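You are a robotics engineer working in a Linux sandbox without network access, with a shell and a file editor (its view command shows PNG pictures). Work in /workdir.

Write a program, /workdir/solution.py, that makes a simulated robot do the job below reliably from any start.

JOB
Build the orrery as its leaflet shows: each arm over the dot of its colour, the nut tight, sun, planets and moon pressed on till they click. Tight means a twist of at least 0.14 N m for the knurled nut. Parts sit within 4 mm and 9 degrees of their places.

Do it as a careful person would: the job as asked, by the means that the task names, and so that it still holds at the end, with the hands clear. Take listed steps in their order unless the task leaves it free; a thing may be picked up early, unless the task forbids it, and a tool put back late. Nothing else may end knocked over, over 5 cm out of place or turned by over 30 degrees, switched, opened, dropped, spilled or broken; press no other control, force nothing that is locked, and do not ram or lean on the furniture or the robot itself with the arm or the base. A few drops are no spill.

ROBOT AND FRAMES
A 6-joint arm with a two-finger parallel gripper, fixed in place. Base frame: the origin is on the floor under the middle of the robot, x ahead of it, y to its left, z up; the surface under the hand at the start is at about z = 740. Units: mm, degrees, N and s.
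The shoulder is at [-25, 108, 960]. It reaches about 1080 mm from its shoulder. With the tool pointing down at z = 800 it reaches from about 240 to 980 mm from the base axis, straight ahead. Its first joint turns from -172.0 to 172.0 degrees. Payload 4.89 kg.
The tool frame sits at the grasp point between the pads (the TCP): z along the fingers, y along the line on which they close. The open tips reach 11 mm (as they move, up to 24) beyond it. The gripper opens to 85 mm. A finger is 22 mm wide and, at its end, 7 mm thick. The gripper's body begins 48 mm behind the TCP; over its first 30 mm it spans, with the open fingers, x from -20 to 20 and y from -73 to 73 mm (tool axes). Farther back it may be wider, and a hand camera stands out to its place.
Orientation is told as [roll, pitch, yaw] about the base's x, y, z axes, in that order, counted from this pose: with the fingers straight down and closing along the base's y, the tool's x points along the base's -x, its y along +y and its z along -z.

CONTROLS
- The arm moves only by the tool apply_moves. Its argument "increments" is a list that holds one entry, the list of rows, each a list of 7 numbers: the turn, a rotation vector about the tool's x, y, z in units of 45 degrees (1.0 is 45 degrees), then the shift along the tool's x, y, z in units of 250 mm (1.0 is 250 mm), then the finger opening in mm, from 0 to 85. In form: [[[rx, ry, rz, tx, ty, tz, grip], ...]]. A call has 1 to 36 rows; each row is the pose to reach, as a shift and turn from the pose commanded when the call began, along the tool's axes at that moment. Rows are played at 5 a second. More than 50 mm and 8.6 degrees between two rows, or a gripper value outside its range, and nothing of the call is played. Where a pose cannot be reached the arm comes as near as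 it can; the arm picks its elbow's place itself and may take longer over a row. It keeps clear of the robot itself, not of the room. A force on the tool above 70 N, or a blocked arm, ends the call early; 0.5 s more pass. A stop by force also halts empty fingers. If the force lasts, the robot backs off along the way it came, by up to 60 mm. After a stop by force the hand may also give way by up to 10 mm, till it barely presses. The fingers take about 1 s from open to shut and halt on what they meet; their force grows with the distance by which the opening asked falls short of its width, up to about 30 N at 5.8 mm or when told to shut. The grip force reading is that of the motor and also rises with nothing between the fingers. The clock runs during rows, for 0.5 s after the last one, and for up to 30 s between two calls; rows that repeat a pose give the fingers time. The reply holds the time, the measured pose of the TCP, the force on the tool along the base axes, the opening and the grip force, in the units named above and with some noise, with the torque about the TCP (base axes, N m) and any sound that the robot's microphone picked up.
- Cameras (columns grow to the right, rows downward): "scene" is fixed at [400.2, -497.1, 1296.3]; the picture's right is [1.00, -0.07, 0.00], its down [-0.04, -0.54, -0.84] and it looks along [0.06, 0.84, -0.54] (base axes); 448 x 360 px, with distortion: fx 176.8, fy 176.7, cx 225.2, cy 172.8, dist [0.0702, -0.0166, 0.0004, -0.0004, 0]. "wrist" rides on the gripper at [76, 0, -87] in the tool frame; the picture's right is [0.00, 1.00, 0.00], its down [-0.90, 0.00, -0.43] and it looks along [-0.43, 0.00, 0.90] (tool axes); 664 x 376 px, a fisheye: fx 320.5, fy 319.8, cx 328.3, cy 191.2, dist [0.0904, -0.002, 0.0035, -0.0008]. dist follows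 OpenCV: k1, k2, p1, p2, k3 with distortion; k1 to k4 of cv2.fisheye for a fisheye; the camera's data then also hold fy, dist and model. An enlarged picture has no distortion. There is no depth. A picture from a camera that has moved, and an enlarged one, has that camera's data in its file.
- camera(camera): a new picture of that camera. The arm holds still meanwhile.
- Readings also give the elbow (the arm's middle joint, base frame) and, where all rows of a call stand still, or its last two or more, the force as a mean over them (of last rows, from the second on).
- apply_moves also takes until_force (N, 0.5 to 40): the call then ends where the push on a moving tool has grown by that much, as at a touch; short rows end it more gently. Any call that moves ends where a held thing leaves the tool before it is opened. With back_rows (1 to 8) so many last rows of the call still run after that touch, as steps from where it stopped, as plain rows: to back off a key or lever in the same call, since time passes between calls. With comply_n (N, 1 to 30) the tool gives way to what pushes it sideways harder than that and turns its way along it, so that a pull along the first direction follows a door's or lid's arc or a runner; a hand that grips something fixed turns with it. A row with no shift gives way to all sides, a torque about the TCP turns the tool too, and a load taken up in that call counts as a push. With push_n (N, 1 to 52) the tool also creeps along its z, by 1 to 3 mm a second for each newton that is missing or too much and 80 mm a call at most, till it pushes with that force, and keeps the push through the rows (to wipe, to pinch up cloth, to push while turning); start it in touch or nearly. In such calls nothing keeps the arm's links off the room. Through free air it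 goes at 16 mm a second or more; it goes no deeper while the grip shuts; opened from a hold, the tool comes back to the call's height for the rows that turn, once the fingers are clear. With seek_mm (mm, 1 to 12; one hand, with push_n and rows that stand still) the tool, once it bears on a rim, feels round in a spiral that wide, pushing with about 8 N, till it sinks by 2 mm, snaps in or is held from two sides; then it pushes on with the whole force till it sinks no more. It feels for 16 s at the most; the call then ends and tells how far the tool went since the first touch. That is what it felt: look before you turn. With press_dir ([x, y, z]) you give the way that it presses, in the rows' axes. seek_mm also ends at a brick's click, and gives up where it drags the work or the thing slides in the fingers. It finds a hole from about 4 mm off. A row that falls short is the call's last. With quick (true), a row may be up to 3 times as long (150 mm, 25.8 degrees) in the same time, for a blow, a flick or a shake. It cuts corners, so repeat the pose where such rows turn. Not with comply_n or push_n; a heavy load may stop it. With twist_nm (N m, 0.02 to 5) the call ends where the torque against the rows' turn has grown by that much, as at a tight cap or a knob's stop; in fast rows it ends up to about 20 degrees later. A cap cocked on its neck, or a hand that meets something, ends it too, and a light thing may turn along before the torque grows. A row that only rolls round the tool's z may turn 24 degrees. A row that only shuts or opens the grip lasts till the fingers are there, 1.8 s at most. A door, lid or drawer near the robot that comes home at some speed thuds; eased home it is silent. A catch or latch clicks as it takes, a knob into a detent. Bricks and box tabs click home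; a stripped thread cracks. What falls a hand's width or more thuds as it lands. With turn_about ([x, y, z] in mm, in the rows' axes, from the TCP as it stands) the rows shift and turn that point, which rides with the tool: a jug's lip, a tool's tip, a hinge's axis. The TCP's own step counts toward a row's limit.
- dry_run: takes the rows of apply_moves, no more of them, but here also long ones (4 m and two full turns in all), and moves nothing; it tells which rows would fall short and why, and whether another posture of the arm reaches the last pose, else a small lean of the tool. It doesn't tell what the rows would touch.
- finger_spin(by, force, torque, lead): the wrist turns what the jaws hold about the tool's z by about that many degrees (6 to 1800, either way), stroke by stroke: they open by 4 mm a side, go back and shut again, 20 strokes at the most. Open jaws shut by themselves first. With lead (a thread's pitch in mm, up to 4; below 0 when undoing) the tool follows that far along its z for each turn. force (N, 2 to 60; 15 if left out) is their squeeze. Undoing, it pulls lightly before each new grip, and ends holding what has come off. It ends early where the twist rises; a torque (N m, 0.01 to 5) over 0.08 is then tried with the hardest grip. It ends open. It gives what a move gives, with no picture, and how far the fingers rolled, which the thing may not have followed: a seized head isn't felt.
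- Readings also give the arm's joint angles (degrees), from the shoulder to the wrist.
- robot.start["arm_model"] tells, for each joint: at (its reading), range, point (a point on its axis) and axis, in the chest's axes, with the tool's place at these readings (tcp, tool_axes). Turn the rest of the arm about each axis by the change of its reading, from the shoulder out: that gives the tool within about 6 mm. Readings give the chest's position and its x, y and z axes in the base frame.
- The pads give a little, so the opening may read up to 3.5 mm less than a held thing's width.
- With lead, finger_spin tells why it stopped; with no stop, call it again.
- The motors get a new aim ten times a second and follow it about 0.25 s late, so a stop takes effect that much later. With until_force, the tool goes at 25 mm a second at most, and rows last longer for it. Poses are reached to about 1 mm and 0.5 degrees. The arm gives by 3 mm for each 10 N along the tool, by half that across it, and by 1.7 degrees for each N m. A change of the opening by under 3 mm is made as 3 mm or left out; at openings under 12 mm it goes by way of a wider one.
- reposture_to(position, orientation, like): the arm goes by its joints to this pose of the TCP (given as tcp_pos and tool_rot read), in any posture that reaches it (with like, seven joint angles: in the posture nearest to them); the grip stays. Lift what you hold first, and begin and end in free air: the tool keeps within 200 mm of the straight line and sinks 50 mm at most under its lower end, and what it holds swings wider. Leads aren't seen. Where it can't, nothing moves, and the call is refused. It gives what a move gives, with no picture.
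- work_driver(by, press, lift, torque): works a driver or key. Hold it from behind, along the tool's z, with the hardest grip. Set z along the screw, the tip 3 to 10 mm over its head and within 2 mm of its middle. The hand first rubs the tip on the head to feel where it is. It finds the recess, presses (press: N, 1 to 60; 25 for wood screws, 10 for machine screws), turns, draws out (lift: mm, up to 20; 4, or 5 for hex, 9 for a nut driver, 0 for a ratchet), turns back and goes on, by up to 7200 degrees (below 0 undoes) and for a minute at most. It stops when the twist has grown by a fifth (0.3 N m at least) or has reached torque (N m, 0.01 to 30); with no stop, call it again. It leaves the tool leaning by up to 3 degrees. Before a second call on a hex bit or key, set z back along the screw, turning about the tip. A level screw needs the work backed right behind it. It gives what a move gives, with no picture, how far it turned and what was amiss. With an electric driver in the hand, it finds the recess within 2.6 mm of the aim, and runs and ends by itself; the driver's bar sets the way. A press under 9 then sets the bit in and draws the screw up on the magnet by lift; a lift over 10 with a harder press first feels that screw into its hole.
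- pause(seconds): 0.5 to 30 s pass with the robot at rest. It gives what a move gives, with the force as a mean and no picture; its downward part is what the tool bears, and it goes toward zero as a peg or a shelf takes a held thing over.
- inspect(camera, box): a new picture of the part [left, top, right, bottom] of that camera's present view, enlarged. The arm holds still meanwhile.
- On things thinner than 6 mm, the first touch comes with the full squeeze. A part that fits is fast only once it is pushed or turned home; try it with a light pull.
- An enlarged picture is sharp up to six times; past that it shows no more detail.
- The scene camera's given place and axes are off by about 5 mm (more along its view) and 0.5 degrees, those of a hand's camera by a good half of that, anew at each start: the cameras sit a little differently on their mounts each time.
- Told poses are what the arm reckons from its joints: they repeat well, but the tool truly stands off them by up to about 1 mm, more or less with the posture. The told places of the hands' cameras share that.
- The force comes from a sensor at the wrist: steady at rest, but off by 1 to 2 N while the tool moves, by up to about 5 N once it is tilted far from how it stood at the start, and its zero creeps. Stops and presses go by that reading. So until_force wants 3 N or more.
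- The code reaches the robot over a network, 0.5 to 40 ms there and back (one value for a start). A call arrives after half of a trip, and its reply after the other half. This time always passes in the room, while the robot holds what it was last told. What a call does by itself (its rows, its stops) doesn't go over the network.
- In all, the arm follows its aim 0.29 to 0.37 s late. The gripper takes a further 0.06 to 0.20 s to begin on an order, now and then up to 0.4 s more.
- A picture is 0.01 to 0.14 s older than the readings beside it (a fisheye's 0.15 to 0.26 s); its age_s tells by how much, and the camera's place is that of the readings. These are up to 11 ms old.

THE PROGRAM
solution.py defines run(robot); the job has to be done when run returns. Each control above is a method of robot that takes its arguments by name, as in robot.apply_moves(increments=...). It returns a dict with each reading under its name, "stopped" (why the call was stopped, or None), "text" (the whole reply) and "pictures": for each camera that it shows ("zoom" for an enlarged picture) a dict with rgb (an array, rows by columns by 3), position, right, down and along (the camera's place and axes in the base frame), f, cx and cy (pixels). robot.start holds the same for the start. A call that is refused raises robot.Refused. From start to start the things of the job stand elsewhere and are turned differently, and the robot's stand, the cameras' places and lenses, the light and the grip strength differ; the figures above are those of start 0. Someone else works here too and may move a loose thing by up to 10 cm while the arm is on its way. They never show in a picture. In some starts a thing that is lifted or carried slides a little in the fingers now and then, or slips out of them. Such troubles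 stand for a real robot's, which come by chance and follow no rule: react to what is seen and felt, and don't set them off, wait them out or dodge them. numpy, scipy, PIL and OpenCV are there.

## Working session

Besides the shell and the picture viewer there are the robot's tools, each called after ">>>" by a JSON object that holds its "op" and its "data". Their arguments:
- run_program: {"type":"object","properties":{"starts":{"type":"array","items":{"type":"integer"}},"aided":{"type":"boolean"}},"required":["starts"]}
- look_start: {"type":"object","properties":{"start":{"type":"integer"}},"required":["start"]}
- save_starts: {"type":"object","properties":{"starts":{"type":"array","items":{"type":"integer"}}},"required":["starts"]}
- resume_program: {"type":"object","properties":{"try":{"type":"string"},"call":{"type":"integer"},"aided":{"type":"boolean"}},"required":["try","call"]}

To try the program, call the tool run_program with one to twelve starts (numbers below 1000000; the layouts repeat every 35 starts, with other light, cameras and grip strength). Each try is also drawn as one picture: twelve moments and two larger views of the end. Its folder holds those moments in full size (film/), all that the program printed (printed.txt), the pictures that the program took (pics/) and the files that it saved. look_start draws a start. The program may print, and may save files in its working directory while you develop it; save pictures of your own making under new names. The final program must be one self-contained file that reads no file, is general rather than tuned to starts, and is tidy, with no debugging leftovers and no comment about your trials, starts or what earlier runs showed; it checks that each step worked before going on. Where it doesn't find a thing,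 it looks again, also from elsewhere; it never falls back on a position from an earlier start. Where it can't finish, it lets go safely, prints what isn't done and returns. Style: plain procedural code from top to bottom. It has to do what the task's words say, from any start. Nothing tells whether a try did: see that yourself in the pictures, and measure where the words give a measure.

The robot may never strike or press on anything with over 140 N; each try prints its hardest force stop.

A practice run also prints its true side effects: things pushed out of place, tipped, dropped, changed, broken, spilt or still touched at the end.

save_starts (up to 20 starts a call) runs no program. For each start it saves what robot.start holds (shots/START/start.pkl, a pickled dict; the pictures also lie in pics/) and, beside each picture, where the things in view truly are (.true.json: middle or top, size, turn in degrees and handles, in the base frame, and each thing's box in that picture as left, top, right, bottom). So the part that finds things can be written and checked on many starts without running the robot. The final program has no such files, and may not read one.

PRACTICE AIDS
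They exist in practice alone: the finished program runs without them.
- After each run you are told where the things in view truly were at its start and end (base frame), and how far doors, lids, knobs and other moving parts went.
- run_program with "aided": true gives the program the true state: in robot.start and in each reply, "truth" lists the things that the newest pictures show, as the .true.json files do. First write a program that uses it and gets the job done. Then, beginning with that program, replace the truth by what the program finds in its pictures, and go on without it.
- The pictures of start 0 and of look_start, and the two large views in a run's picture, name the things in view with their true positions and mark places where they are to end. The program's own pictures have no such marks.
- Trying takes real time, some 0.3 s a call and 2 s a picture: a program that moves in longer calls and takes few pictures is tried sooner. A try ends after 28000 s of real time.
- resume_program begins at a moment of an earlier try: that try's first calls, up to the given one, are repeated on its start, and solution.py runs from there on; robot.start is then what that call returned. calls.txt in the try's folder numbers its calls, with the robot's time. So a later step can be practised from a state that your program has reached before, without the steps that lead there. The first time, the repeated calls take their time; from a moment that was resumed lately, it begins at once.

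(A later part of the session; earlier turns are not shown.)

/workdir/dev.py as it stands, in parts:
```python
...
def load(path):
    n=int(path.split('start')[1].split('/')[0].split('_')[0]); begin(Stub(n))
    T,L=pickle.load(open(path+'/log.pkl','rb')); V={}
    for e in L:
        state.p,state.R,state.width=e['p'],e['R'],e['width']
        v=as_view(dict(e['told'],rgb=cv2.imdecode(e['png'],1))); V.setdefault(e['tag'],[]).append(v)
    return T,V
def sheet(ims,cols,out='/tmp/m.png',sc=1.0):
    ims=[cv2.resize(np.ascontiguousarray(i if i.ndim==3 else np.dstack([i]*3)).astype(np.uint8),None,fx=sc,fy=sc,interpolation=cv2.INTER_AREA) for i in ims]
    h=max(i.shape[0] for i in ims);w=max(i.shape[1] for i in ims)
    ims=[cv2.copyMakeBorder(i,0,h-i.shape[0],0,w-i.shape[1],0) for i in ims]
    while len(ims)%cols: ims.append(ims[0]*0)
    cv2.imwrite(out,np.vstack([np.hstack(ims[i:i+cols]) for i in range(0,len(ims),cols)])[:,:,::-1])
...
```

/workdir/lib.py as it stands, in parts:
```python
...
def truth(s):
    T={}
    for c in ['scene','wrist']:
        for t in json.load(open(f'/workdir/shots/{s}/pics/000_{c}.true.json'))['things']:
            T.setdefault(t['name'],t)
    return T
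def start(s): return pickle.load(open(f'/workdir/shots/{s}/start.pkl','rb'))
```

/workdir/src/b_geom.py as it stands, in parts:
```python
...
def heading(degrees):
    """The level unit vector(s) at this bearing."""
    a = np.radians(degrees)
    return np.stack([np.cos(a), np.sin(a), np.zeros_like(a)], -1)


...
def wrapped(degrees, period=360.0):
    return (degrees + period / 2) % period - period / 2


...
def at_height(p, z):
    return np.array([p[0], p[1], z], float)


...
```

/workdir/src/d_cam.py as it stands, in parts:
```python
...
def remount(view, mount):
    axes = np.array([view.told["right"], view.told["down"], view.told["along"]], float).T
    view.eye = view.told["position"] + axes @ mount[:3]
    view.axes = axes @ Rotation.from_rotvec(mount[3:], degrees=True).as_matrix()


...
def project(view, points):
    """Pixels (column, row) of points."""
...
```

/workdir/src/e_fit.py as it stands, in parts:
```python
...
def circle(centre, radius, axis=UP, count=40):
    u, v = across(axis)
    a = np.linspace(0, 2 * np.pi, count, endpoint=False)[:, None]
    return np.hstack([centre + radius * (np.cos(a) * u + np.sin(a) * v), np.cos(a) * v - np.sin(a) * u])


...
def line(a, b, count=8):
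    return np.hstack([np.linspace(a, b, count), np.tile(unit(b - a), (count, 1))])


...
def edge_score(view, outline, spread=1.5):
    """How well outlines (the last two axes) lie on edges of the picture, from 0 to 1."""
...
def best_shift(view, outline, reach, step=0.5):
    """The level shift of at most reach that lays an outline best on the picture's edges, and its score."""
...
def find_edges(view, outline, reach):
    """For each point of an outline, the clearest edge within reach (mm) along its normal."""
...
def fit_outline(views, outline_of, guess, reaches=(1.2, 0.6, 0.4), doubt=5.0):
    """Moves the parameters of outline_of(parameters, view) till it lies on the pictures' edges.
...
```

```bash
cd /workdir && cat src/d_cam.py src/e_fit.py src/y_begin.py dev.py lib.py fake.py collect.py t_base.py
```

```text
# ---------------------------------------------------------------- pictures

def as_view(picture):
    """A picture with its camera's place, corrected for how the camera sits on its mount."""
    view = Record(rgb=picture["rgb"], told=picture, centre=np.array([picture["cx"], picture["cy"]]),
                  focal=np.array([picture["f"], picture.get("fy", picture["f"])]),
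                  dist=picture.get("dist"), p=state.p, R=state.R, width=state.width)
    remount(view, state.mount)
    return view


def remount(view, mount):
    axes = np.array([view.told["right"], view.told["down"], view.told["along"]], float).T
    view.eye = view.told["position"] + axes @ mount[:3]
    view.axes = axes @ Rotation.from_rotvec(mount[3:], degrees=True).as_matrix()


def fisheye_radius(angle, k):
    return angle * (1 + angle ** 2 * (k[0] + angle ** 2 * (k[1] + angle ** 2 * (k[2] + angle ** 2 * k[3]))))


def project(view, points):
    """Pixels (column, row) of points."""
    v = (points - view.eye) @ view.axes
    if view.dist is None:
        return v[..., :2] / np.maximum(v[..., 2:], 1e-3) * view.focal + view.centre
    off = np.maximum(length(v[..., :2]), 1e-9)
    radius = fisheye_radius(np.minimum(np.arctan2(off, v[..., 2]), 1.4), view.dist)
    return v[..., :2] * (radius / off)[..., None] * view.focal + view.centre


def rays(view, pixels):
    """Unit directions in which pixels look."""
    flat = (np.asarray(pixels, float) - view.centre) / view.focal
    off = np.maximum(length(flat), 1e-9)
    if view.dist is not None:
        angles = np.linspace(0, 1.4, 400)
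        flat = flat * (np.tan(np.interp(off, fisheye_radius(angles, view.dist), angles)) / off)[..., None]
    return unit(np.concatenate([flat, np.ones_like(flat[..., :1])], -1) @ view.axes.T)


def on_level(view, pixels, z):
    """The points at height z that pixels show."""
    d = rays(view, pixels)
    return view.eye + d * ((z - view.eye[2]) / np.minimum(d[..., 2:], -1e-3))


def sample(image, pixels):
    """Image values at pixels, which may lie between whole ones."""
    flat = np.asarray(pixels, np.float32).reshape(-1, 2)
    padded = np.resize(flat, (-(-len(flat) // 1024) * 1024, 2)).reshape(-1, 1024, 2)
    values = cv2.remap(image, padded, None, cv2.INTER_LINEAR, borderMode=cv2.BORDER_REPLICATE)
    return values.reshape(-1, *image.shape[2:])[:len(flat)].reshape(*np.shape(pixels)[:-1], *image.shape[2:])


def in_picture(view, pixels, margin=0.0):
    size = np.array(view.rgb.shape[1::-1])
    return np.all((pixels >= margin) & (pixels <= size - 1 - margin), -1)


def read_camera(start):
    """The wrist camera's lens and its told place on the tool."""
    view = as_view(start["pictures"]["wrist"])
    return Record(centre=view.centre, focal=view.focal, dist=view.dist, rgb=view.rgb,
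                  eye=state.R.T @ (view.eye - state.p), axes=state.R.T @ view.axes)


def camera_at(p, R):
    """The wrist camera as it would stand with the tool at this pose."""
    lens = state.lens
    return Record(centre=lens.centre, focal=lens.focal, dist=lens.dist, rgb=lens.rgb,
                  eye=p + R @ lens.eye, axes=R @ lens.axes)


def wide_view():
    return as_view(state.robot.camera(camera="wrist")["pictures"]["wrist"])


def close_view(point, radius):
    """An enlarged picture of all within radius of a point."""
    camera = camera_at(state.p, state.R)
    half = min(max(camera.focal[0] * radius / length(point - camera.eye), 40), 185)
    size = np.array(camera.rgb.shape[1::-1])
    middle = np.clip(project(camera, point), half, size - half)
    box = [int(round(v)) for v in (*(middle - half), *(middle + half))]
    return as_view(state.robot.inspect(camera="wrist", box=box)["pictures"]["zoom"])


def viewing_pose(point, distance, yaw, lean, raised=0.0):
    """The pose from which the camera sees point, raised by so many degrees from the picture's middle."""
    R = tool_frame(yaw, lean)
    sight = state.lens.axes @ [0, -np.sin(np.radians(raised)), np.cos(np.radians(raised))]
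    return point - R @ (state.lens.eye + sight * distance), R


# ---------------------------------------------------------------- fitting outlines to pictures
# An outline is an array of rows [x, y, z, tx, ty, tz]: points on an edge and its direction there.

def across(axis):
    """Two unit vectors square to axis and to each other."""
    first = unit(np.cross(axis, [0.31, 0.93, 0.17]))
    return first, np.cross(unit(axis), first)


def circle(centre, radius, axis=UP, count=40):
    u, v = across(axis)
    a = np.linspace(0, 2 * np.pi, count, endpoint=False)[:, None]
    return np.hstack([centre + radius * (np.cos(a) * u + np.sin(a) * v), np.cos(a) * v - np.sin(a) * u])


def arc(centre, radius, axis, towards, half_angle, count=16):
    """The part of a circle that lies round the direction towards."""
    v = unit(np.cross(axis, towards))
    u = np.cross(v, axis)
    a = np.radians(np.linspace(-half_angle, half_angle, count))[:, None]
    return np.hstack([centre + radius * (np.cos(a) * u + np.sin(a) * v), np.cos(a) * v - np.sin(a) * u])


def line(a, b, count=8):
    return np.hstack([np.linspace(a, b, count), np.tile(unit(b - a), (count, 1))])


def ball_rim(centre, radius, eye, count=48):
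    back = radius / length(eye - centre)
    return circle(centre + (eye - centre) * back ** 2, radius * np.sqrt(1 - back ** 2), eye - centre, count)


def rod_sides(a, b, radius, eye, count=8):
    side = unit(np.cross(b - a, eye - a)) * radius
    return np.vstack([line(a + side, b + side, count), line(a - side, b - side, count)])


def colours(view):
    """The picture in Lab, lightly smoothed."""
    if not hasattr(view, "lab"):
        view.lab = cv2.cvtColor(cv2.GaussianBlur(view.rgb.astype(np.float32) / 255, (0, 0), 1.0), cv2.COLOR_RGB2Lab)
    return view.lab


def outline_pixels(view, outline):
    """Where an outline falls in a picture, and its normals there."""
    pixels = project(view, outline[..., :3])
    along = unit(project(view, outline[..., :3] + 0.05 * outline[..., 3:]) - pixels)
    return pixels, along[..., ::-1] * [1, -1]


def usable(view, outline, pixels):
    return in_picture(view, pixels, 3) & ~behind_fingers(view, outline[..., :3])


def edge_score(view, outline, spread=1.5):
    """How well outlines (the last two axes) lie on edges of the picture, from 0 to 1."""
    lab = colours(view)
    pixels, normals = outline_pixels(view, outline)
    over = length(sample(lab, pixels + spread * normals) - sample(lab, pixels - spread * normals))
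    sideways = spread * normals[..., ::-1] * [1, -1]
    along = length(sample(lab, pixels + sideways) - sample(lab, pixels - sideways))
    strength = np.maximum(over - along - 0.5, 0)
    seen = usable(view, outline, pixels)
    return (seen * strength / (strength + 4)).sum(-1) / np.maximum(seen.sum(-1), 0.5 * seen.shape[-1])


def best_shift(view, outline, reach, step=0.5):
    """The level shift of at most reach that lays an outline best on the picture's edges, and its score."""
    grid = np.mgrid[-reach:reach + 1e-6:step, -reach:reach + 1e-6:step].reshape(2, -1).T
    shifts = np.pad(grid[length(grid) <= reach], ((0, 0), (0, 4)))
    spread = max(1.5, 0.7 * step * view.focal[0] / length(outline[0, :3] - view.eye))
    scores = edge_score(view, outline + shifts[:, None], spread)
    return shifts[scores.argmax(), :3], scores.max()


def find_edges(view, outline, reach):
    """For each point of an outline, the clearest edge within reach (mm) along its normal."""
    pixels, normals = outline_pixels(view, outline)
    scale = length(outline[:, :3] - view.eye).mean() / view.focal[0]
    steps = np.linspace(-1, 1, 25) * max(reach / scale, 2.5)
    places = pixels[:, None] + normals[:, None] * steps[:, None]
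    lab = colours(view)
    slope = length(sample(lab, places + normals[:, None]) - sample(lab, places - normals[:, None]))
    peaks = (slope[:, 1:-1] >= slope[:, :-2]) & (slope[:, 1:-1] > slope[:, 2:])
    merit = peaks * np.sqrt(slope[:, 1:-1]) * (1 - 0.6 * np.linspace(-1, 1, 23) ** 2)
    best, rows = merit.argmax(1) + 1, np.arange(len(pixels))
    before, peak, after = (slope[rows, best + i] for i in (-1, 0, 1))
    offset = steps[best] + (steps[1] - steps[0]) * np.clip(0.5 * (after - before) / (2 * peak - before - after + 1e-6), -1, 1)
    weight = (merit.max(1) > 0) * usable(view, outline, pixels) * np.clip((peak - 1.2) / 4, 0, 1)
    return Record(pixels=pixels + normals * offset[:, None], normals=normals, weight=weight, scale=scale,
                  seen=usable(view, outline, pixels))


def fit_outline(views, outline_of, guess, reaches=(1.2, 0.6, 0.4), doubt=5.0):
    """Moves the parameters of outline_of(parameters, view) till it lies on the pictures' edges.

    doubt tells how far each parameter may be from the guess. Gives the parameters and the share
    of the outline that then lies on an edge.
    """
    guess = values = np.array(guess, float)
    for reach in reaches:
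        found = [find_edges(view, outline_of(values, view), reach) for view in views]

        def gaps(x):
            return [((project(view, outline_of(x, view)[:, :3]) - edges.pixels) * edges.normals).sum(1) * edges.scale
                    for view, edges in zip(views, found)]

        weight = np.concatenate([edges.weight for edges in found])
        values = least_squares(lambda x: np.r_[np.concatenate(gaps(x)) * weight, 0.15 * (x - guess) / doubt],
                               values, loss="cauchy", f_scale=0.3 * reach, max_nfev=12).x
    seen = np.concatenate([edges.seen for edges in found])
    near = np.abs(np.concatenate(gaps(values))) < max(0.25, 0.8 * found[0].scale)
    return values, (near & (weight > 0.25)).sum() / max(seen.sum(), 0.4 * len(seen))


def hand_boxes(width):
    """The hand as boxes in its own axes, for the finger on the +y side and the middle: (low, high) corners."""
    half, tip = width / 2, tip_reach(width)
    return [([-11, half, tip - 38], [11, half + 7.5, tip]),
            ([-11, half + 7, tip - 38], [11, half + 12, tip - 14]),
            ([-14, half - 1, tip - 52], [14, half + 30, tip - 36]),
            ([-20, min(half, 8), -80], [20, half + 16, tip - 50 if width < 30 else -48]),
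            ([-20, half - 2, -50], [20, half + 16, tip - 38])]


def behind_fingers(view, points):
    """Which points the fingers hide from the camera."""
    eye = view.R.T @ (view.eye - view.p)
    way = (points - view.eye) @ view.R
    hidden = np.zeros(points.shape[:-1], bool)
    for mirror in (np.ones(3), np.array([1.0, -1.0, 1.0])):
        slope = 1 / np.where(np.abs(way) < 1e-6, 1e-6, way * mirror)
        for low, high in hand_boxes(view.width):
            a, b = (np.array(low) - 0.7 - eye * mirror) * slope, (np.array(high) + 0.7 - eye * mirror) * slope
            enter, leave = np.minimum(a, b).max(-1), np.maximum(a, b).min(-1)
            hidden |= (enter < leave) & (enter < 1) & (leave > 0)
    return hidden


def begin(robot):
    state.robot = robot
    state.mount = np.zeros(6)
    take_readings(robot.start)
    state.grip = min(85.0, state.width)
    state.arm = read_arm_model(robot.start)
    state.lens = read_camera(robot.start)


import glob,pickle,numpy as np,cv2,sys,time
np.set_printoptions(precision=2,suppress=True,linewidth=200)
from lib import *
for f in sorted(glob.glob('/workdir/src/[a-y]_*.py')): exec(compile(open(f).read(),f,'exec'))
class Stub:
    def __init__(s,n): s.start=start(n%35)
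def load(path):
    n=int(path.split('start')[1].split('/')[0].split('_')[0]); begin(Stub(n))
    T,L=pickle.load(open(path+'/log.pkl','rb')); V={}
    for e in L:
        state.p,state.R,state.width=e['p'],e['R'],e['width']
        v=as_view(dict(e['told'],rgb=cv2.imdecode(e['png'],1))); V.setdefault(e['tag'],[]).append(v)
    return T,V
def sheet(ims,cols,out='/tmp/m.png',sc=1.0):
    ims=[cv2.resize(np.ascontiguousarray(i if i.ndim==3 else np.dstack([i]*3)).astype(np.uint8),None,fx=sc,fy=sc,interpolation=cv2.INTER_AREA) for i in ims]
    h=max(i.shape[0] for i in ims);w=max(i.shape[1] for i in ims)
    ims=[cv2.copyMakeBorder(i,0,h-i.shape[0],0,w-i.shape[1],0) for i in ims]
    while len(ims)%cols: ims.append(ims[0]*0)
    cv2.imwrite(out,np.vstack([np.hstack(ims[i:i+cols]) for i in range(0,len(ims),cols)])[:,:,::-1])
def dots(im,uv,col=(0,255,255),r=1):
    for u in np.reshape(uv,(-1,2)):
        if np.all(np.abs(u)<5000): cv2.circle(im,(int(round(u[0]*16)),int(round(u[1]*16))),int(r*16),col,-1,cv2.LINE_AA,4)
    return im
import json,pickle,numpy as np
def truth(s):
    T={}
    for c in ['scene','wrist']:
        for t in json.load(open(f'/workdir/shots/{s}/pics/000_{c}.true.json'))['things']:
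            T.setdefault(t['name'],t)
    return T
def start(s): return pickle.load(open(f'/workdir/shots/{s}/start.pkl','rb'))
"""kinematic stand-in: python3 fake.py start ; checks rows and reach, black pictures"""
import sys,runpy,numpy as np
from lib import *
from scipy.spatial.transform import Rotation as Rot
class Fake:
    class Refused(Exception): pass
    def __init__(s,n,M):
        s.start=start(n); s.start['truth']=list(truth(n).values()); s.M=M
        s.p=np.array(s.start['tcp_pos']); s.R=Rot.from_euler('xyz',s.start['tool_rot'],degrees=True).as_matrix()@np.diag([-1.,1,-1]); s.g=85; s.t=0;s.n=0
    def rep(s): return dict(tcp_pos=s.p,tool_rot=Rot.from_matrix(s.R@np.diag([-1.,1,-1])).as_euler('xyz',degrees=True),grip_width=s.g,ft_force=[0,0,0],stopped=None,text='')
    def apply_moves(s,increments,**k):
        p0,R0=s.p,s.R; assert len(increments[0])<=36
        for r in increments[0]:
            r=np.array(r); p=p0+R0@r[3:6]*250; R=R0@Rot.from_rotvec(r[:3]*45,degrees=True).as_matrix()
            assert np.linalg.norm(p-s.p)<50 and np.degrees(Rot.from_matrix(s.R.T@R).magnitude())<8.6
            if not s.M['reachable'](p,R,0): print('unreachable',p.round(),s.M['posture'](p,R).joints.round())
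            s.p,s.R,s.g=p,R,r[6]; s.t+=.2
        return s.rep()
    def camera(s,camera): s.n+=1; return dict(pictures={'wrist':s.start['pictures']['wrist']})
    def inspect(s,camera,box): s.n+=1; return dict(pictures={'zoom':s.start['pictures']['wrist']})
if __name__=='__main__':
    import os; src=os.path.abspath('solution.py'); os.chdir('/tmp')
    for n in map(int,sys.argv[1:]):
        M={}; exec(open(src).read(),M); f=Fake(n,M); M['run'](f); print(n,'ok',round(f.t),f.n)
import pickle
def keep(v,tag):
    LOG.append(dict(tag=tag,told={k:x for k,x in v.told.items() if k!='rgb'},png=cv2.imencode('.png',v.rgb)[1],p=v.p,R=v.R,width=v.width))
LOG=[]
def run(robot):
    begin(robot)
    T={t['name']:t for t in robot.start['truth']}
    def note(r):
        for t in r.get('truth',[]): T[t['name']]=t
    b=np.array(T['orrery base']['centre'],float); b[2]=763.5
    pan=bearing(b-state.arm.origin)
    move(at_height(state.p,1120))
    for radius,spin,lean,offs in ((420,0,5,(44,22,0,-22,-44)),(800,150,22,(-30,-15,0,15,30))):
        for o in offs:
            R=tool_frame(pan+o+spin,lean); eye=at_height(state.arm.origin+heading(pan+o)*radius,1210)
            p=eye-R@state.lens.eye
            assert reachable(p,R)
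            move(p,R,rest=2)
            r=robot.camera(camera='wrist'); note(r); keep(as_view(r['pictures']['wrist']),'wide')
            keep(as_view(robot.inspect(camera='wrist',box=[158,0,498,340])['pictures']['zoom']),'survey')
    for yaw,lean,dist,raised in ((0,-5,290,0),(110,0,290,0),(-110,0,290,0),(0,-5,400,0),(60,0,300,20),(-60,0,300,20)):
        p,R=viewing_pose(b,dist,pan+yaw,lean,raised)
        if not reachable(p,R): print('skip',yaw); continue
        move(p,R,rest=2); keep(close_view(b,80),'base')
    for n,t in sorted(T.items(),key=lambda kv:bearing(kv[1]['centre'])):
        if n.split()[-1] not in ('wheel','arm','planet','sun','moon','nut'): continue
        c=np.array(t['centre']); rad=45
        if 'arm' in n:
            c=at_height(c-heading(t['yaw'])*(t['size'][0]/2-13),752)
        az=bearing(c-state.arm.origin)
        for side in ((0,) if 'arm' in n else (45,-45)):
            for lean in (0,-10,-20,-30):
                p,R=viewing_pose(c,290,az+side,lean)
                if reachable(p,R,15): break
            p[2]=max(p[2],915)
            move(p,R,rest=2); keep(close_view(c,rad),n)
    pickle.dump((T,LOG),open('log.pkl','wb'))
from dev import *
def dial(x,view):
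    return np.vstack([circle(x[:3]+heading(x[3]+60*k)*x[4],x[5],count=24) for k in range(6)])
MOUNT={}
for n in (0,2,3,7,13,24):
    T,V=load(f'runs/011_start{n}'); b=start(n); c=np.array(truth(n)['orrery base']['centre']); c[2]=763.5
    views=V['base']; t0=time.time()
    x=np.r_[c,truth(n)['orrery base']['yaw'],46.4,8.5]
    obs=[]
    for v in views:
        sh,sc=best_shift(v,dial(x,v),8,1.0)
        y,q=fit_outline([v],lambda y,v:dial(np.r_[y,x[4:]],v),np.r_[x[:3]+sh,x[3]],(2,1,.6),doubt=10)
        o=dial(np.r_[y,x[4:]],v); e=find_edges(v,o,.6); obs.append(e)
    def res(z):
        out=[]
        for v,e in zip(views,obs):
            remount(v,z[6:]); out.append(((project(v,dial(z,v)[:,:3])-e.pixels)*e.normals).sum(1)*e.scale*e.weight)
        return np.concatenate(out)
    s=least_squares(res,np.r_[x,np.zeros(6)],loss='cauchy',f_scale=.2)
    print(n,c,x[3],s.x,'rms',[round(float(np.std(r)),2) for r in s.fun.reshape(len(views),-1)],round(time.time()-t0,1))
    MOUNT[n]=s.x[6:]
pickle.dump(MOUNT,open('mount.pkl','wb'))
```

View /workdir/start0/pics/000_wrist.png

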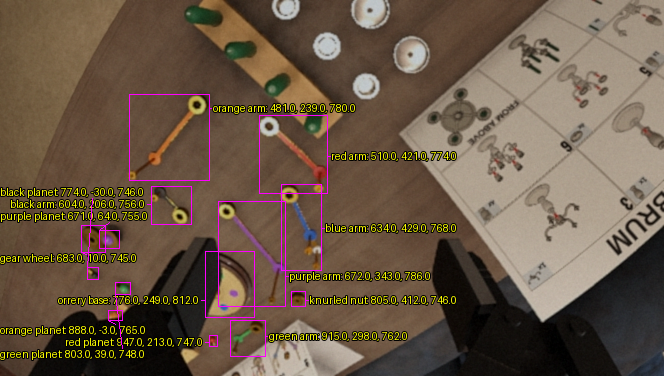

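```bash
cd /workdir && python3 -c "
from lib import *
for n,t in truth(0).items(): print(t)
print(json.load(open('shots/0/pics/000_scene.true.json')).keys())
d=json.load(open('shots/0/pics/000_scene.true.json'))
for k in d:
    if k!='things': print(k,d[k])
"; ls runs; ls runs/011_start0 | head; tail -30 runs/011_start0/printed.txt
```

```text
{'name': 'orrery base', 'centre': [776.0, 249.0, 812.0], 'size': [156.0, 156.0, 145.0], 'yaw': -34.0, 'tilt': 0, 'foot_top_z': [740.0, 885.0], 'box': [272, 157, 303, 190]}
{'name': 'gear wheel', 'centre': [683.0, 10.0, 745.0], 'size': [54.0, 54.0, 10.0], 'yaw': -117.0, 'tilt': 0, 'foot_top_z': [740.0, 750.0], 'box': [279, 209, 293, 221]}
{'name': 'purple arm', 'centre': [672.0, 343.0, 786.0], 'size': [166.0, 26.0, 92.0], 'yaw': 32.0, 'tilt': 0, 'foot_top_z': [740.0, 832.0], 'box': [252, 154, 274, 178]}
{'name': 'orange arm', 'centre': [481.0, 239.0, 780.0], 'size': [146.0, 26.0, 80.0], 'yaw': -47.0, 'tilt': 0, 'foot_top_z': [740.0, 820.0], 'box': [220, 176, 243, 190]}
{'name': 'red arm', 'centre': [510.0, 421.0, 774.0], 'size': [126.0, 26.0, 68.0], 'yaw': 44.0, 'tilt': 0, 'foot_top_z': [740.0, 808.0], 'box': [226, 153, 240, 170]}
{'name': 'blue arm', 'centre': [634.0, 429.0, 768.0], 'size': [136.0, 26.0, 56.0], 'yaw': 21.0, 'tilt': 0, 'foot_top_z': [740.0, 796.0], 'box': [243, 154, 263, 168]}
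{'name': 'green arm', 'centre': [915.0, 298.0, 762.0], 'size': [92.0, 26.0, 43.0], 'yaw': -45.0, 'tilt': 0, 'foot_top_z': [740.0, 783.0], 'box': [300, 170, 318, 178]}
{'name': 'black arm', 'centre': [604.0, 206.0, 756.0], 'size': [76.0, 26.0, 31.0], 'yaw': -142.0, 'tilt': 0, 'foot_top_z': [740.0, 771.0], 'box': [251, 182, 262, 190]}
{'name': 'purple planet', 'centre': [671.0, 64.0, 755.0], 'size': [40.0, 39.0, 31.0], 'yaw': 78.0, 'tilt': 0, 'foot_top_z': [740.0, 771.0], 'box': [274, 199, 284, 208]}
{'name': 'orange planet', 'centre': [888.0, -3.0, 765.0], 'size': [30.0, 29.0, 39.0], 'yaw': -91.0, 'tilt': 77, 'foot_top_z': [747.0, 783.0], 'box': [334, 207, 345, 215]}
{'name': 'red planet', 'centre': [947.0, 213.0, 747.0], 'size': [16.0, 15.0, 25.0], 'yaw': -102.0, 'tilt': 82, 'foot_top_z': [738.0, 756.0]}
{'name': 'blue planet', 'centre': [1033.0, 84.0, 761.0], 'size': [21.0, 20.0, 30.0], 'yaw': -141.0, 'tilt': 76, 'foot_top_z': [747.0, 774.0], 'box': [355, 193, 364, 199]}
{'name': 'green planet', 'centre': [803.0, 39.0, 748.0], 'size': [20.0, 19.0, 29.0], 'yaw': 170.0, 'tilt': 78, 'foot_top_z': [736.0, 761.0], 'box': [309, 205, 314, 211]}
{'name': 'black planet', 'centre': [774.0, -30.0, 746.0], 'size': [14.0, 13.0, 23.0], 'yaw': 139.0, 'tilt': 85, 'foot_top_z': [739.0, 754.0], 'box': [310, 218, 315, 224]}
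{'name': 'knurled nut', 'centre': [805.0, 412.0, 746.0], 'size': [27.0, 27.0, 12.0], 'yaw': 7.0, 'tilt': 0, 'foot_top_z': [740.0, 752.0]}
{'name': 'yellow sun', 'centre': [875.0, 104.0, 756.0], 'size': [36.0, 34.0, 45.0], 'yaw': 30.0, 'tilt': 77, 'foot_top_z': [734.0, 777.0], 'box': [315, 192, 327, 201]}
dict_keys(['time_s', 'things'])
time_s 0.0
002_start1
004_start0
005_start0
006_start0
007_start0
008_start0
009_start0
010_start0
010_start1
010_start10
010_start11
010_start2
010_start3
010_start4
010_start5
010_start6
010_start7
010_start8
010_start9
011_start0
011_start13
011_start2
011_start24
011_start3
011_start7
calls.txt
film
film.png
log.pkl
pics
printed.txt
solution.py
```

```bash
cd /workdir && python3 -c "
from dev import *
T,V=load('runs/011_start3')
print({k:len(v) for k,v in V.items()})
sheet([v.rgb for v in V['base']],3,sc=0.8)
"
```

```text
{'wide': 10, 'survey': 10, 'base': 6, 'gear wheel': 2, 'orange planet': 2, 'red planet': 2, 'green planet': 2, 'blue planet': 2, 'purple planet': 2, 'white moon': 2, 'yellow sun': 2, 'black arm': 1, 'black planet': 2, 'blue arm': 1, 'green arm': 1, 'purple arm': 1, 'knurled nut': 2, 'orange arm': 1, 'red arm': 1}
```

View /tmp/m.png

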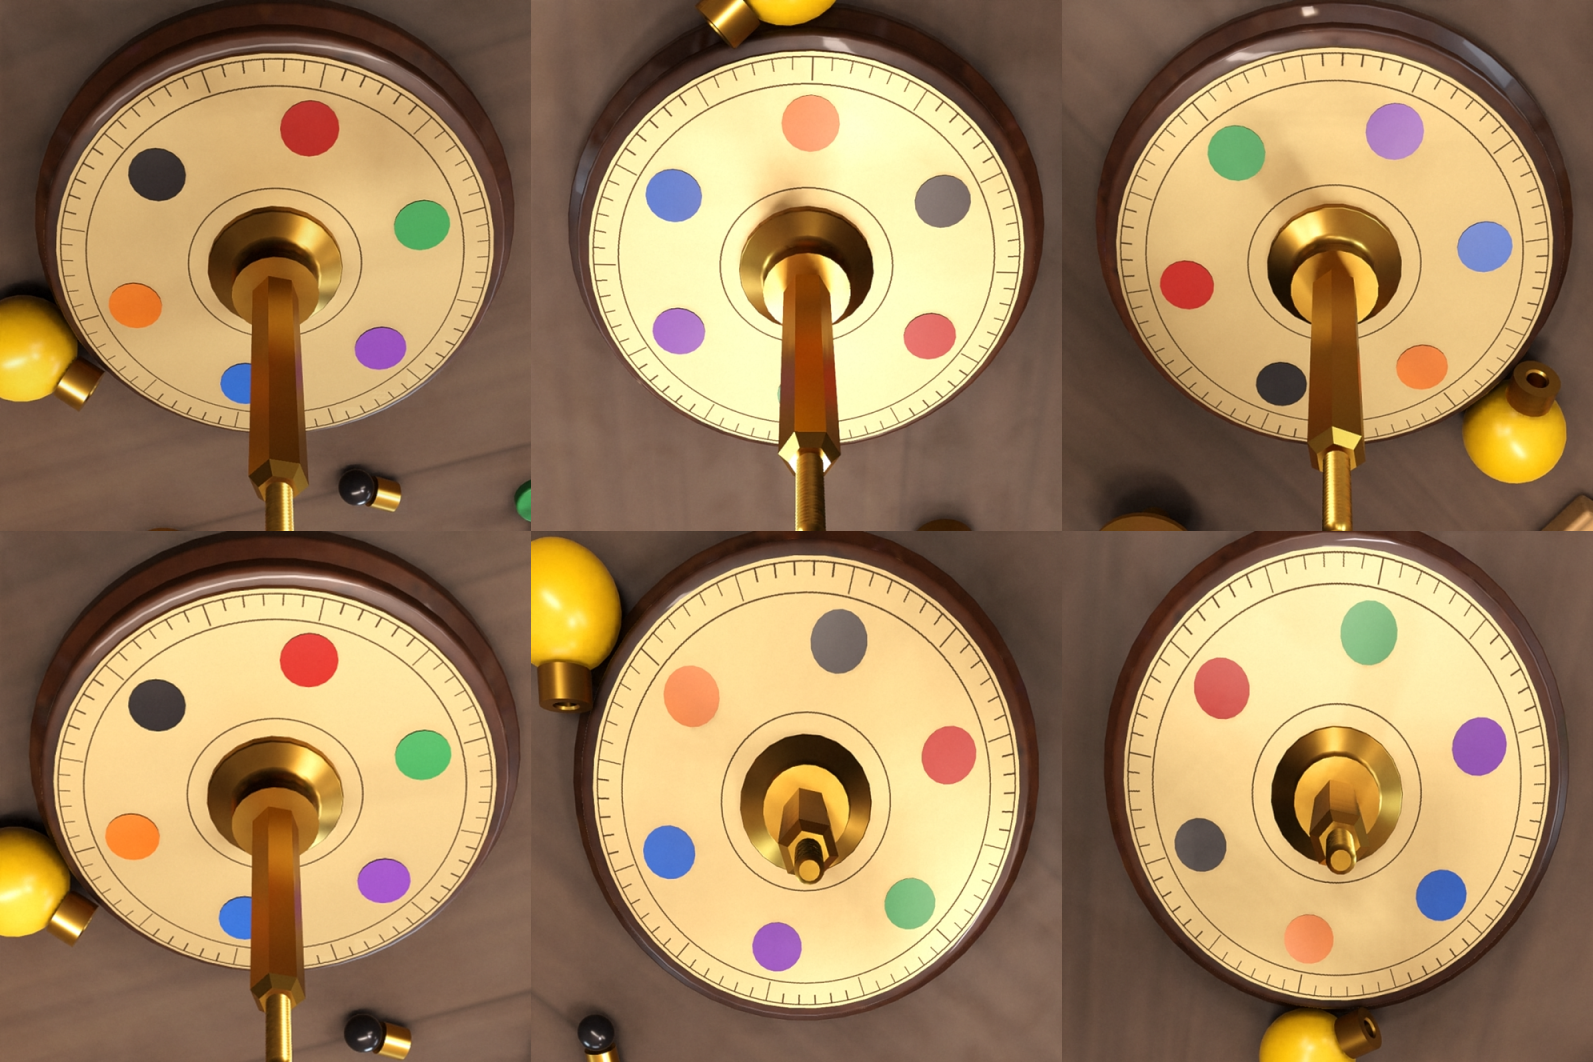

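```bash
cd /workdir && python3 -c "
from dev import *
T,V=load('runs/011_start3')
ims=[V[k][0].rgb for k in V if k not in ('wide','survey','base')]
sheet(ims,4,sc=0.55)
"
```

```text
(no output)
```

View /tmp/m.png

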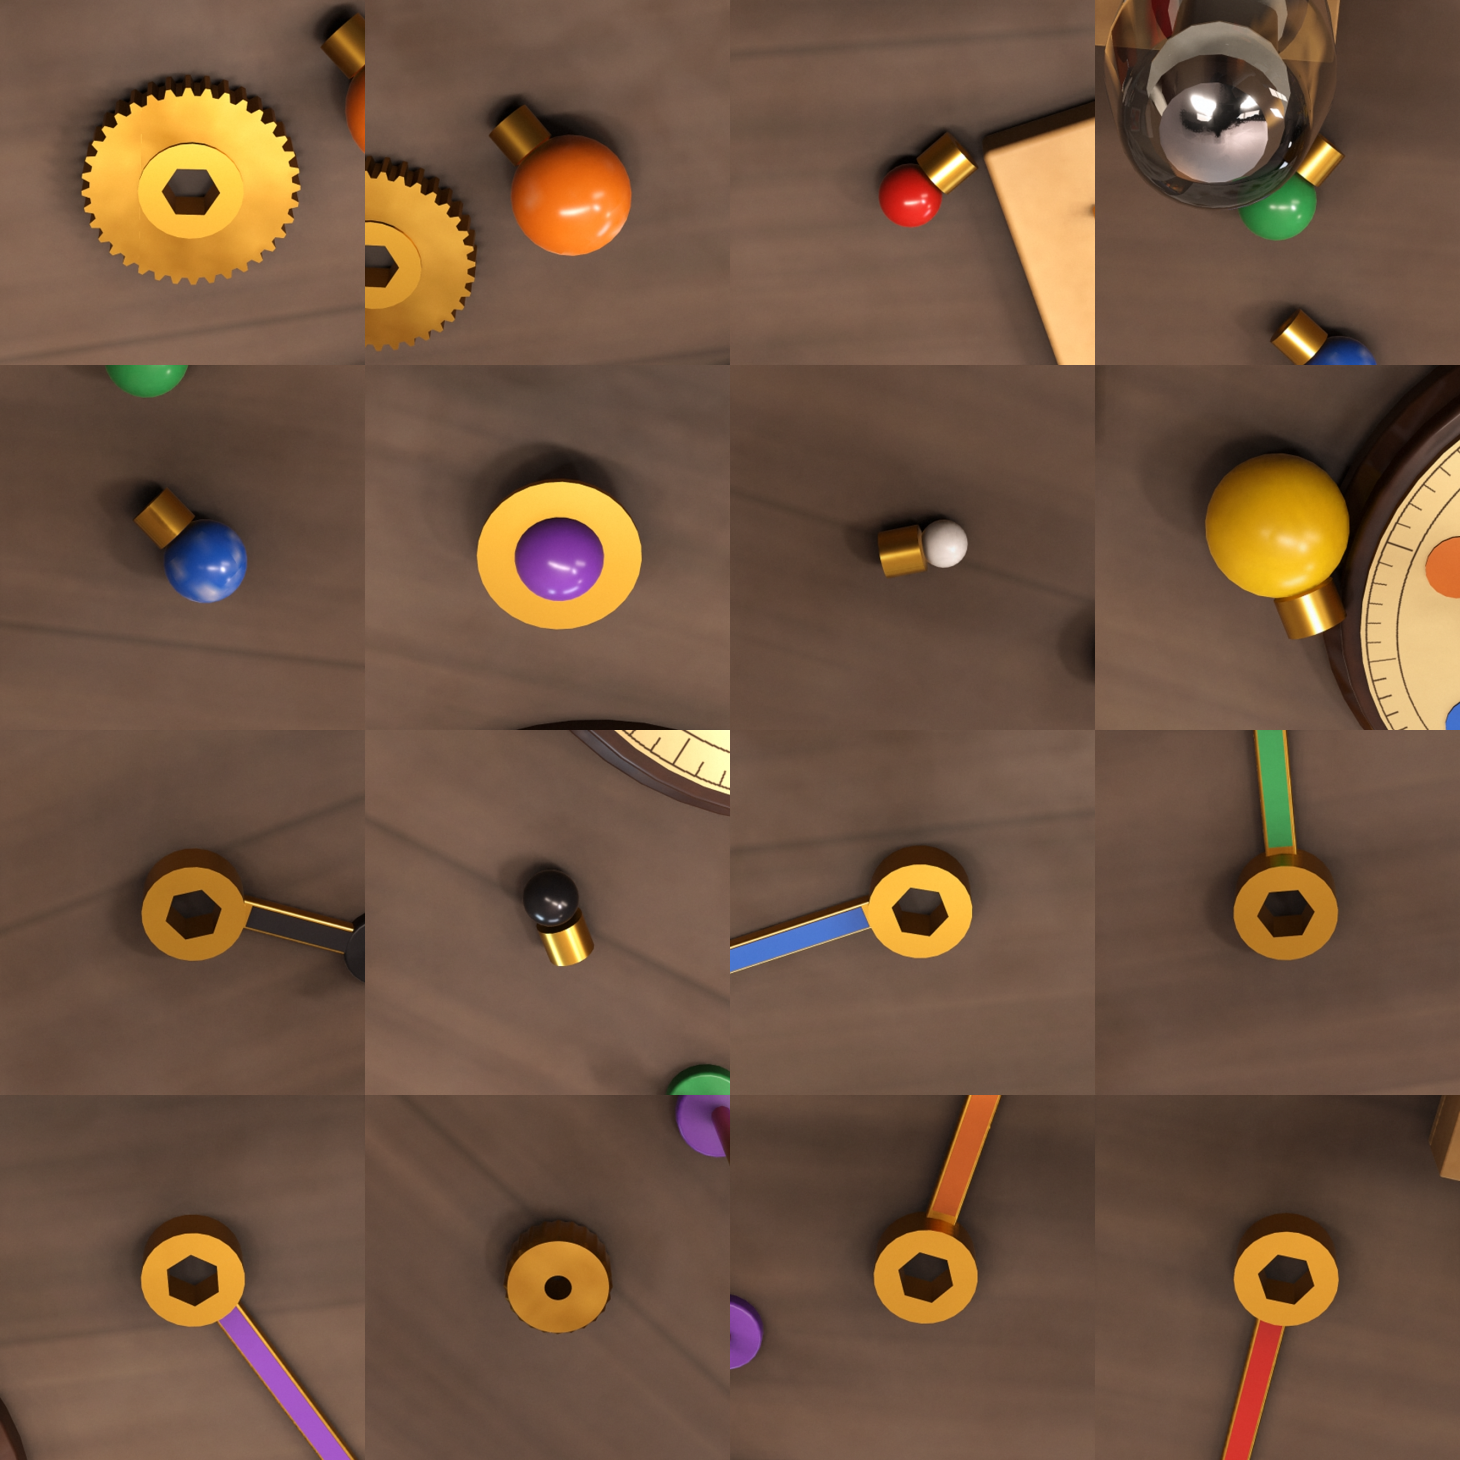

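```bash
cd /workdir && cat > t_hex.py <<'E'
from dev import *
MOUNT=pickle.load(open('mount.pkl','rb'))
def hexagon(c,flats,yaw,count=5):
    k=[c+heading(yaw+30+60*i)*flats/np.sqrt(3) for i in range(7)]
    return np.vstack([line(a+(b-a)*.15,a+(b-a)*.85,count) for a,b in zip(k,k[1:])])
for n in (2,3,7,13,24):
    T,V=load(f'runs/011_start{n}')
    for v in sum(V.values(),[]): remount(v,MOUNT[n])
    for name in ['purple arm','orange arm','red arm','blue arm','green arm','black arm','gear wheel']:
        t=T[name]; c=np.array(t['centre']); v=V[name][0]
        z=752 if 'arm' in name else 750
        c=at_height(c-heading(t['yaw'])*(t['size'][0]/2-13)*('arm' in name),z)
        sh,sc=best_shift(v,circle(c,13),8); c=c+sh
        sc=[edge_score(v,hexagon(c,12.6,a),2.5) for a in range(60)]; a=np.argmax(sc)
        y,q=fit_outline([v],lambda y,v:np.vstack([circle(np.r_[y[:2],z],y[2]),hexagon(np.r_[y[:2],z],y[3],y[4])]),[c[0],c[1],13,12.6,a])
        print(n,name,y,round(q,2),'flat-yaw',round(wrapped(y[4]-t['yaw'],60),1))
E
python3 t_hex.py
```

```text
2 purple arm [469.83 136.16  12.8   12.19  45.97] 1.0 flat-yaw -0.0
2 orange arm [351.83 534.43  12.78  12.19  27.55] 1.0 flat-yaw -0.4
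2 red arm [326.09 356.1   12.81  12.21  30.53] 1.0 flat-yaw -0.5
2 blue arm [442.21 449.26  12.78  12.18  17.25] 1.0 flat-yaw 0.2
2 green arm [611.16 515.25  12.78  12.17  11.22] 1.0 flat-yaw -0.8
2 black arm [466.58 213.99  12.77  12.18   6.74] 1.0 flat-yaw -0.3
2 gear wheel [688.38 187.44  13.08  15.65  41.15] 0.21 flat-yaw 14.2
3 purple arm [502.63 336.54  12.98  12.42  11.46] 1.0 flat-yaw -0.5
3 orange arm [492.63 490.95  13.    12.45  30.95] 1.0 flat-yaw -0.0
3 red arm [394.44 534.98  12.98  12.43  44.69] 1.0 flat-yaw -0.3
3 blue arm [396.23 264.8   12.99  12.42  28.08] 0.97 flat-yaw 0.1
3 green arm [749.08 476.93  12.99  12.42  39.67] 1.0 flat-yaw -0.3
3 black arm [792.39 310.8   13.01  12.43  36.68] 0.94 flat-yaw -0.3
3 gear wheel [ 686.38 -114.78   12.96   12.45   33.11] 1.0 flat-yaw 0.1
7 purple arm [332.78 367.79  12.87  12.29  40.54] 0.99 flat-yaw -0.5
7 orange arm [258.45 657.17  12.88  12.27  39.35] 1.0 flat-yaw 0.3
7 red arm [200.38 681.11  12.89  12.28  43.45] 1.0 flat-yaw 0.5
7 blue arm [192.44 498.09  12.88  12.29  47.41] 1.0 flat-yaw 0.4
7 green arm [470.89 660.88  12.9   12.31  49.39] 0.99 flat-yaw 0.4
7 black arm [289.04 421.72  12.86  12.25  49.21] 1.0 flat-yaw 0.2
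7 gear wheel [821.97 292.57  12.81  12.26  11.92] 1.0 flat-yaw -0.1
13 purple arm [527.11 341.58  13.1   12.53  39.41] 1.0 flat-yaw 0.4
13 orange arm [468.3  424.05  13.12  12.55  13.36] 1.0 flat-yaw 0.4
13 red arm [506.73 145.94  13.1   12.55  26.38] 1.0 flat-yaw -0.6
13 blue arm [522.54 398.83  13.14  12.55  48.02] 1.0 flat-yaw 0.0
13 green arm [547.36 279.52  13.12  12.53  45.68] 1.0 flat-yaw -0.3
13 black arm [636.41 120.53  13.12  12.55  31.46] 1.0 flat-yaw -0.5
13 gear wheel [759.79 151.43  13.1   12.57  27.26] 1.0 flat-yaw 0.3
24 purple arm [441.63 220.94  13.19  12.55  39.37] 1.0 flat-yaw 0.4
24 orange arm [574.66 195.66  13.2   12.55  50.91] 1.0 flat-yaw -0.1
24 red arm [457.03 392.53  13.22  12.56  12.42] 1.0 flat-yaw 0.4
24 blue arm [588.67 499.77  13.23  12.54  26.4 ] 0.96 flat-yaw 0.4
24 green arm [564.52  44.69  13.26  12.62  43.82] 1.0 flat-yaw -0.2
24 black arm [425.98 320.47  13.22  12.57  15.58] 1.0 flat-yaw 0.6
24 gear wheel [806.95 303.29  13.2   13.12  23.23] 0.36 flat-yaw 21.2
```

```bash
cd /workdir && cat > t_base.py <<'E'
from dev import *
def dial(x,view):
    return np.vstack([circle(x[:3]+heading(x[3]+60*k)*x[4],x[5],count=24) for k in range(6)])
MOUNT={}; BASE={}
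ZD=float(sys.argv[1])
for n in (2,3,7,13,24):
    T,V=load(f'runs/011_start{n}'); b=start(n); c=np.array(truth(n)['orrery base']['centre']); c[2]=ZD
    views=V['base']; t0=time.time()
    x=np.r_[c,truth(n)['orrery base']['yaw'],47,8.5]
    obs=[]
    for v in views:
        sh,sc=best_shift(v,dial(x,v),8,1.0)
        y,q=fit_outline([v],lambda y,v:dial(np.r_[y,x[4:]],v),np.r_[x[:3]+sh,x[3]],(2,1,.6),doubt=10)
        o=dial(np.r_[y,x[4:]],v); e=find_edges(v,o,.6); obs.append(e)
    def res(z):
        out=[]
        for v,e in zip(views,obs):
            remount(v,z[6:]); out.append(((project(v,dial(z,v)[:,:3])-e.pixels)*e.normals).sum(1)*e.scale*e.weight)
        return np.r_[np.concatenate(out),100*(z[2]-ZD)]
    s=least_squares(res,np.r_[x,np.zeros(6)],loss='soft_l1',f_scale=.2)
    print(n,c,x[3],s.x,'rms',[round(float(np.std(r)),2) for r in s.fun[:-1].reshape(len(views),-1)],round(time.time()-t0,1))
    MOUNT[n]=s.x[6:]; BASE[n]=s.x[:4]
pickle.dump(MOUNT,open('mount.pkl','wb'));pickle.dump(BASE,open('base.pkl','wb'))
E
python3 t_base.py 763; python3 t_hex.py | grep -E "red|black"
```

```text
2 [615. 311. 763.] -45.0 [615.3  311.27 763.   -45.12  46.94   8.46  -1.22  -0.05  -1.41  -0.05  -0.3    0.36] rms [0.12, 0.14, 0.1, 0.11, 0.08, 0.07] 1.0
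3 [637. 283. 763.] -45.0 [636.41 283.43 763.   -45.65  47.03   8.5   -2.99  -1.23   1.    -0.14   0.04   0.04] rms [0.17, 0.15, 0.1, 0.1, 0.08, 0.09] 1.0
7 [503. 526. 763.] -43.0 [502.95 526.38 763.   -43.39  47.02   8.5    2.3   -4.56   0.65  -0.12   0.26  -0.02] rms [0.14, 0.11, 0.12, 0.1, 0.08, 0.09] 1.0
13 [698. 267. 763.] -49.0 [698.17 266.58 763.   -49.08  46.96   8.5    0.39  -4.1   -2.03   0.08   0.16   0.13] rms [0.16, 0.1, 0.12, 0.1, 0.08, 0.11] 1.4
24 [721. 205. 763.] -45.0 [721.71 205.38 763.   -44.94  47.03   8.48   1.77   0.81   0.88   0.19   0.    -0.22] rms [0.19, 0.13, 0.09, 0.08, 0.08, 0.07] 0.9
2 red arm [327.18 357.54  13.01  12.4   30.68] 1.0 flat-yaw -0.3
2 black arm [468.15 214.83  12.97  12.36   6.74] 1.0 flat-yaw -0.3
3 red arm [394.36 534.87  12.96  12.42  44.69] 1.0 flat-yaw -0.3
3 black arm [792.26 310.76  13.    12.41  36.68] 0.94 flat-yaw -0.3
7 red arm [200.67 682.36  13.04  12.42  43.46] 1.0 flat-yaw 0.5
7 black arm [289.66 422.83  13.    12.39  49.23] 1.0 flat-yaw 0.2
13 red arm [505.4  145.53  12.95  12.41  26.4 ] 1.0 flat-yaw -0.6
13 black arm [635.05 120.24  12.97  12.41  31.43] 1.0 flat-yaw -0.6
24 red arm [455.7  391.25  13.01  12.37  12.34] 1.0 flat-yaw 0.3
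24 black arm [424.56 319.28  13.    12.38  15.55] 1.0 flat-yaw 0.5
```

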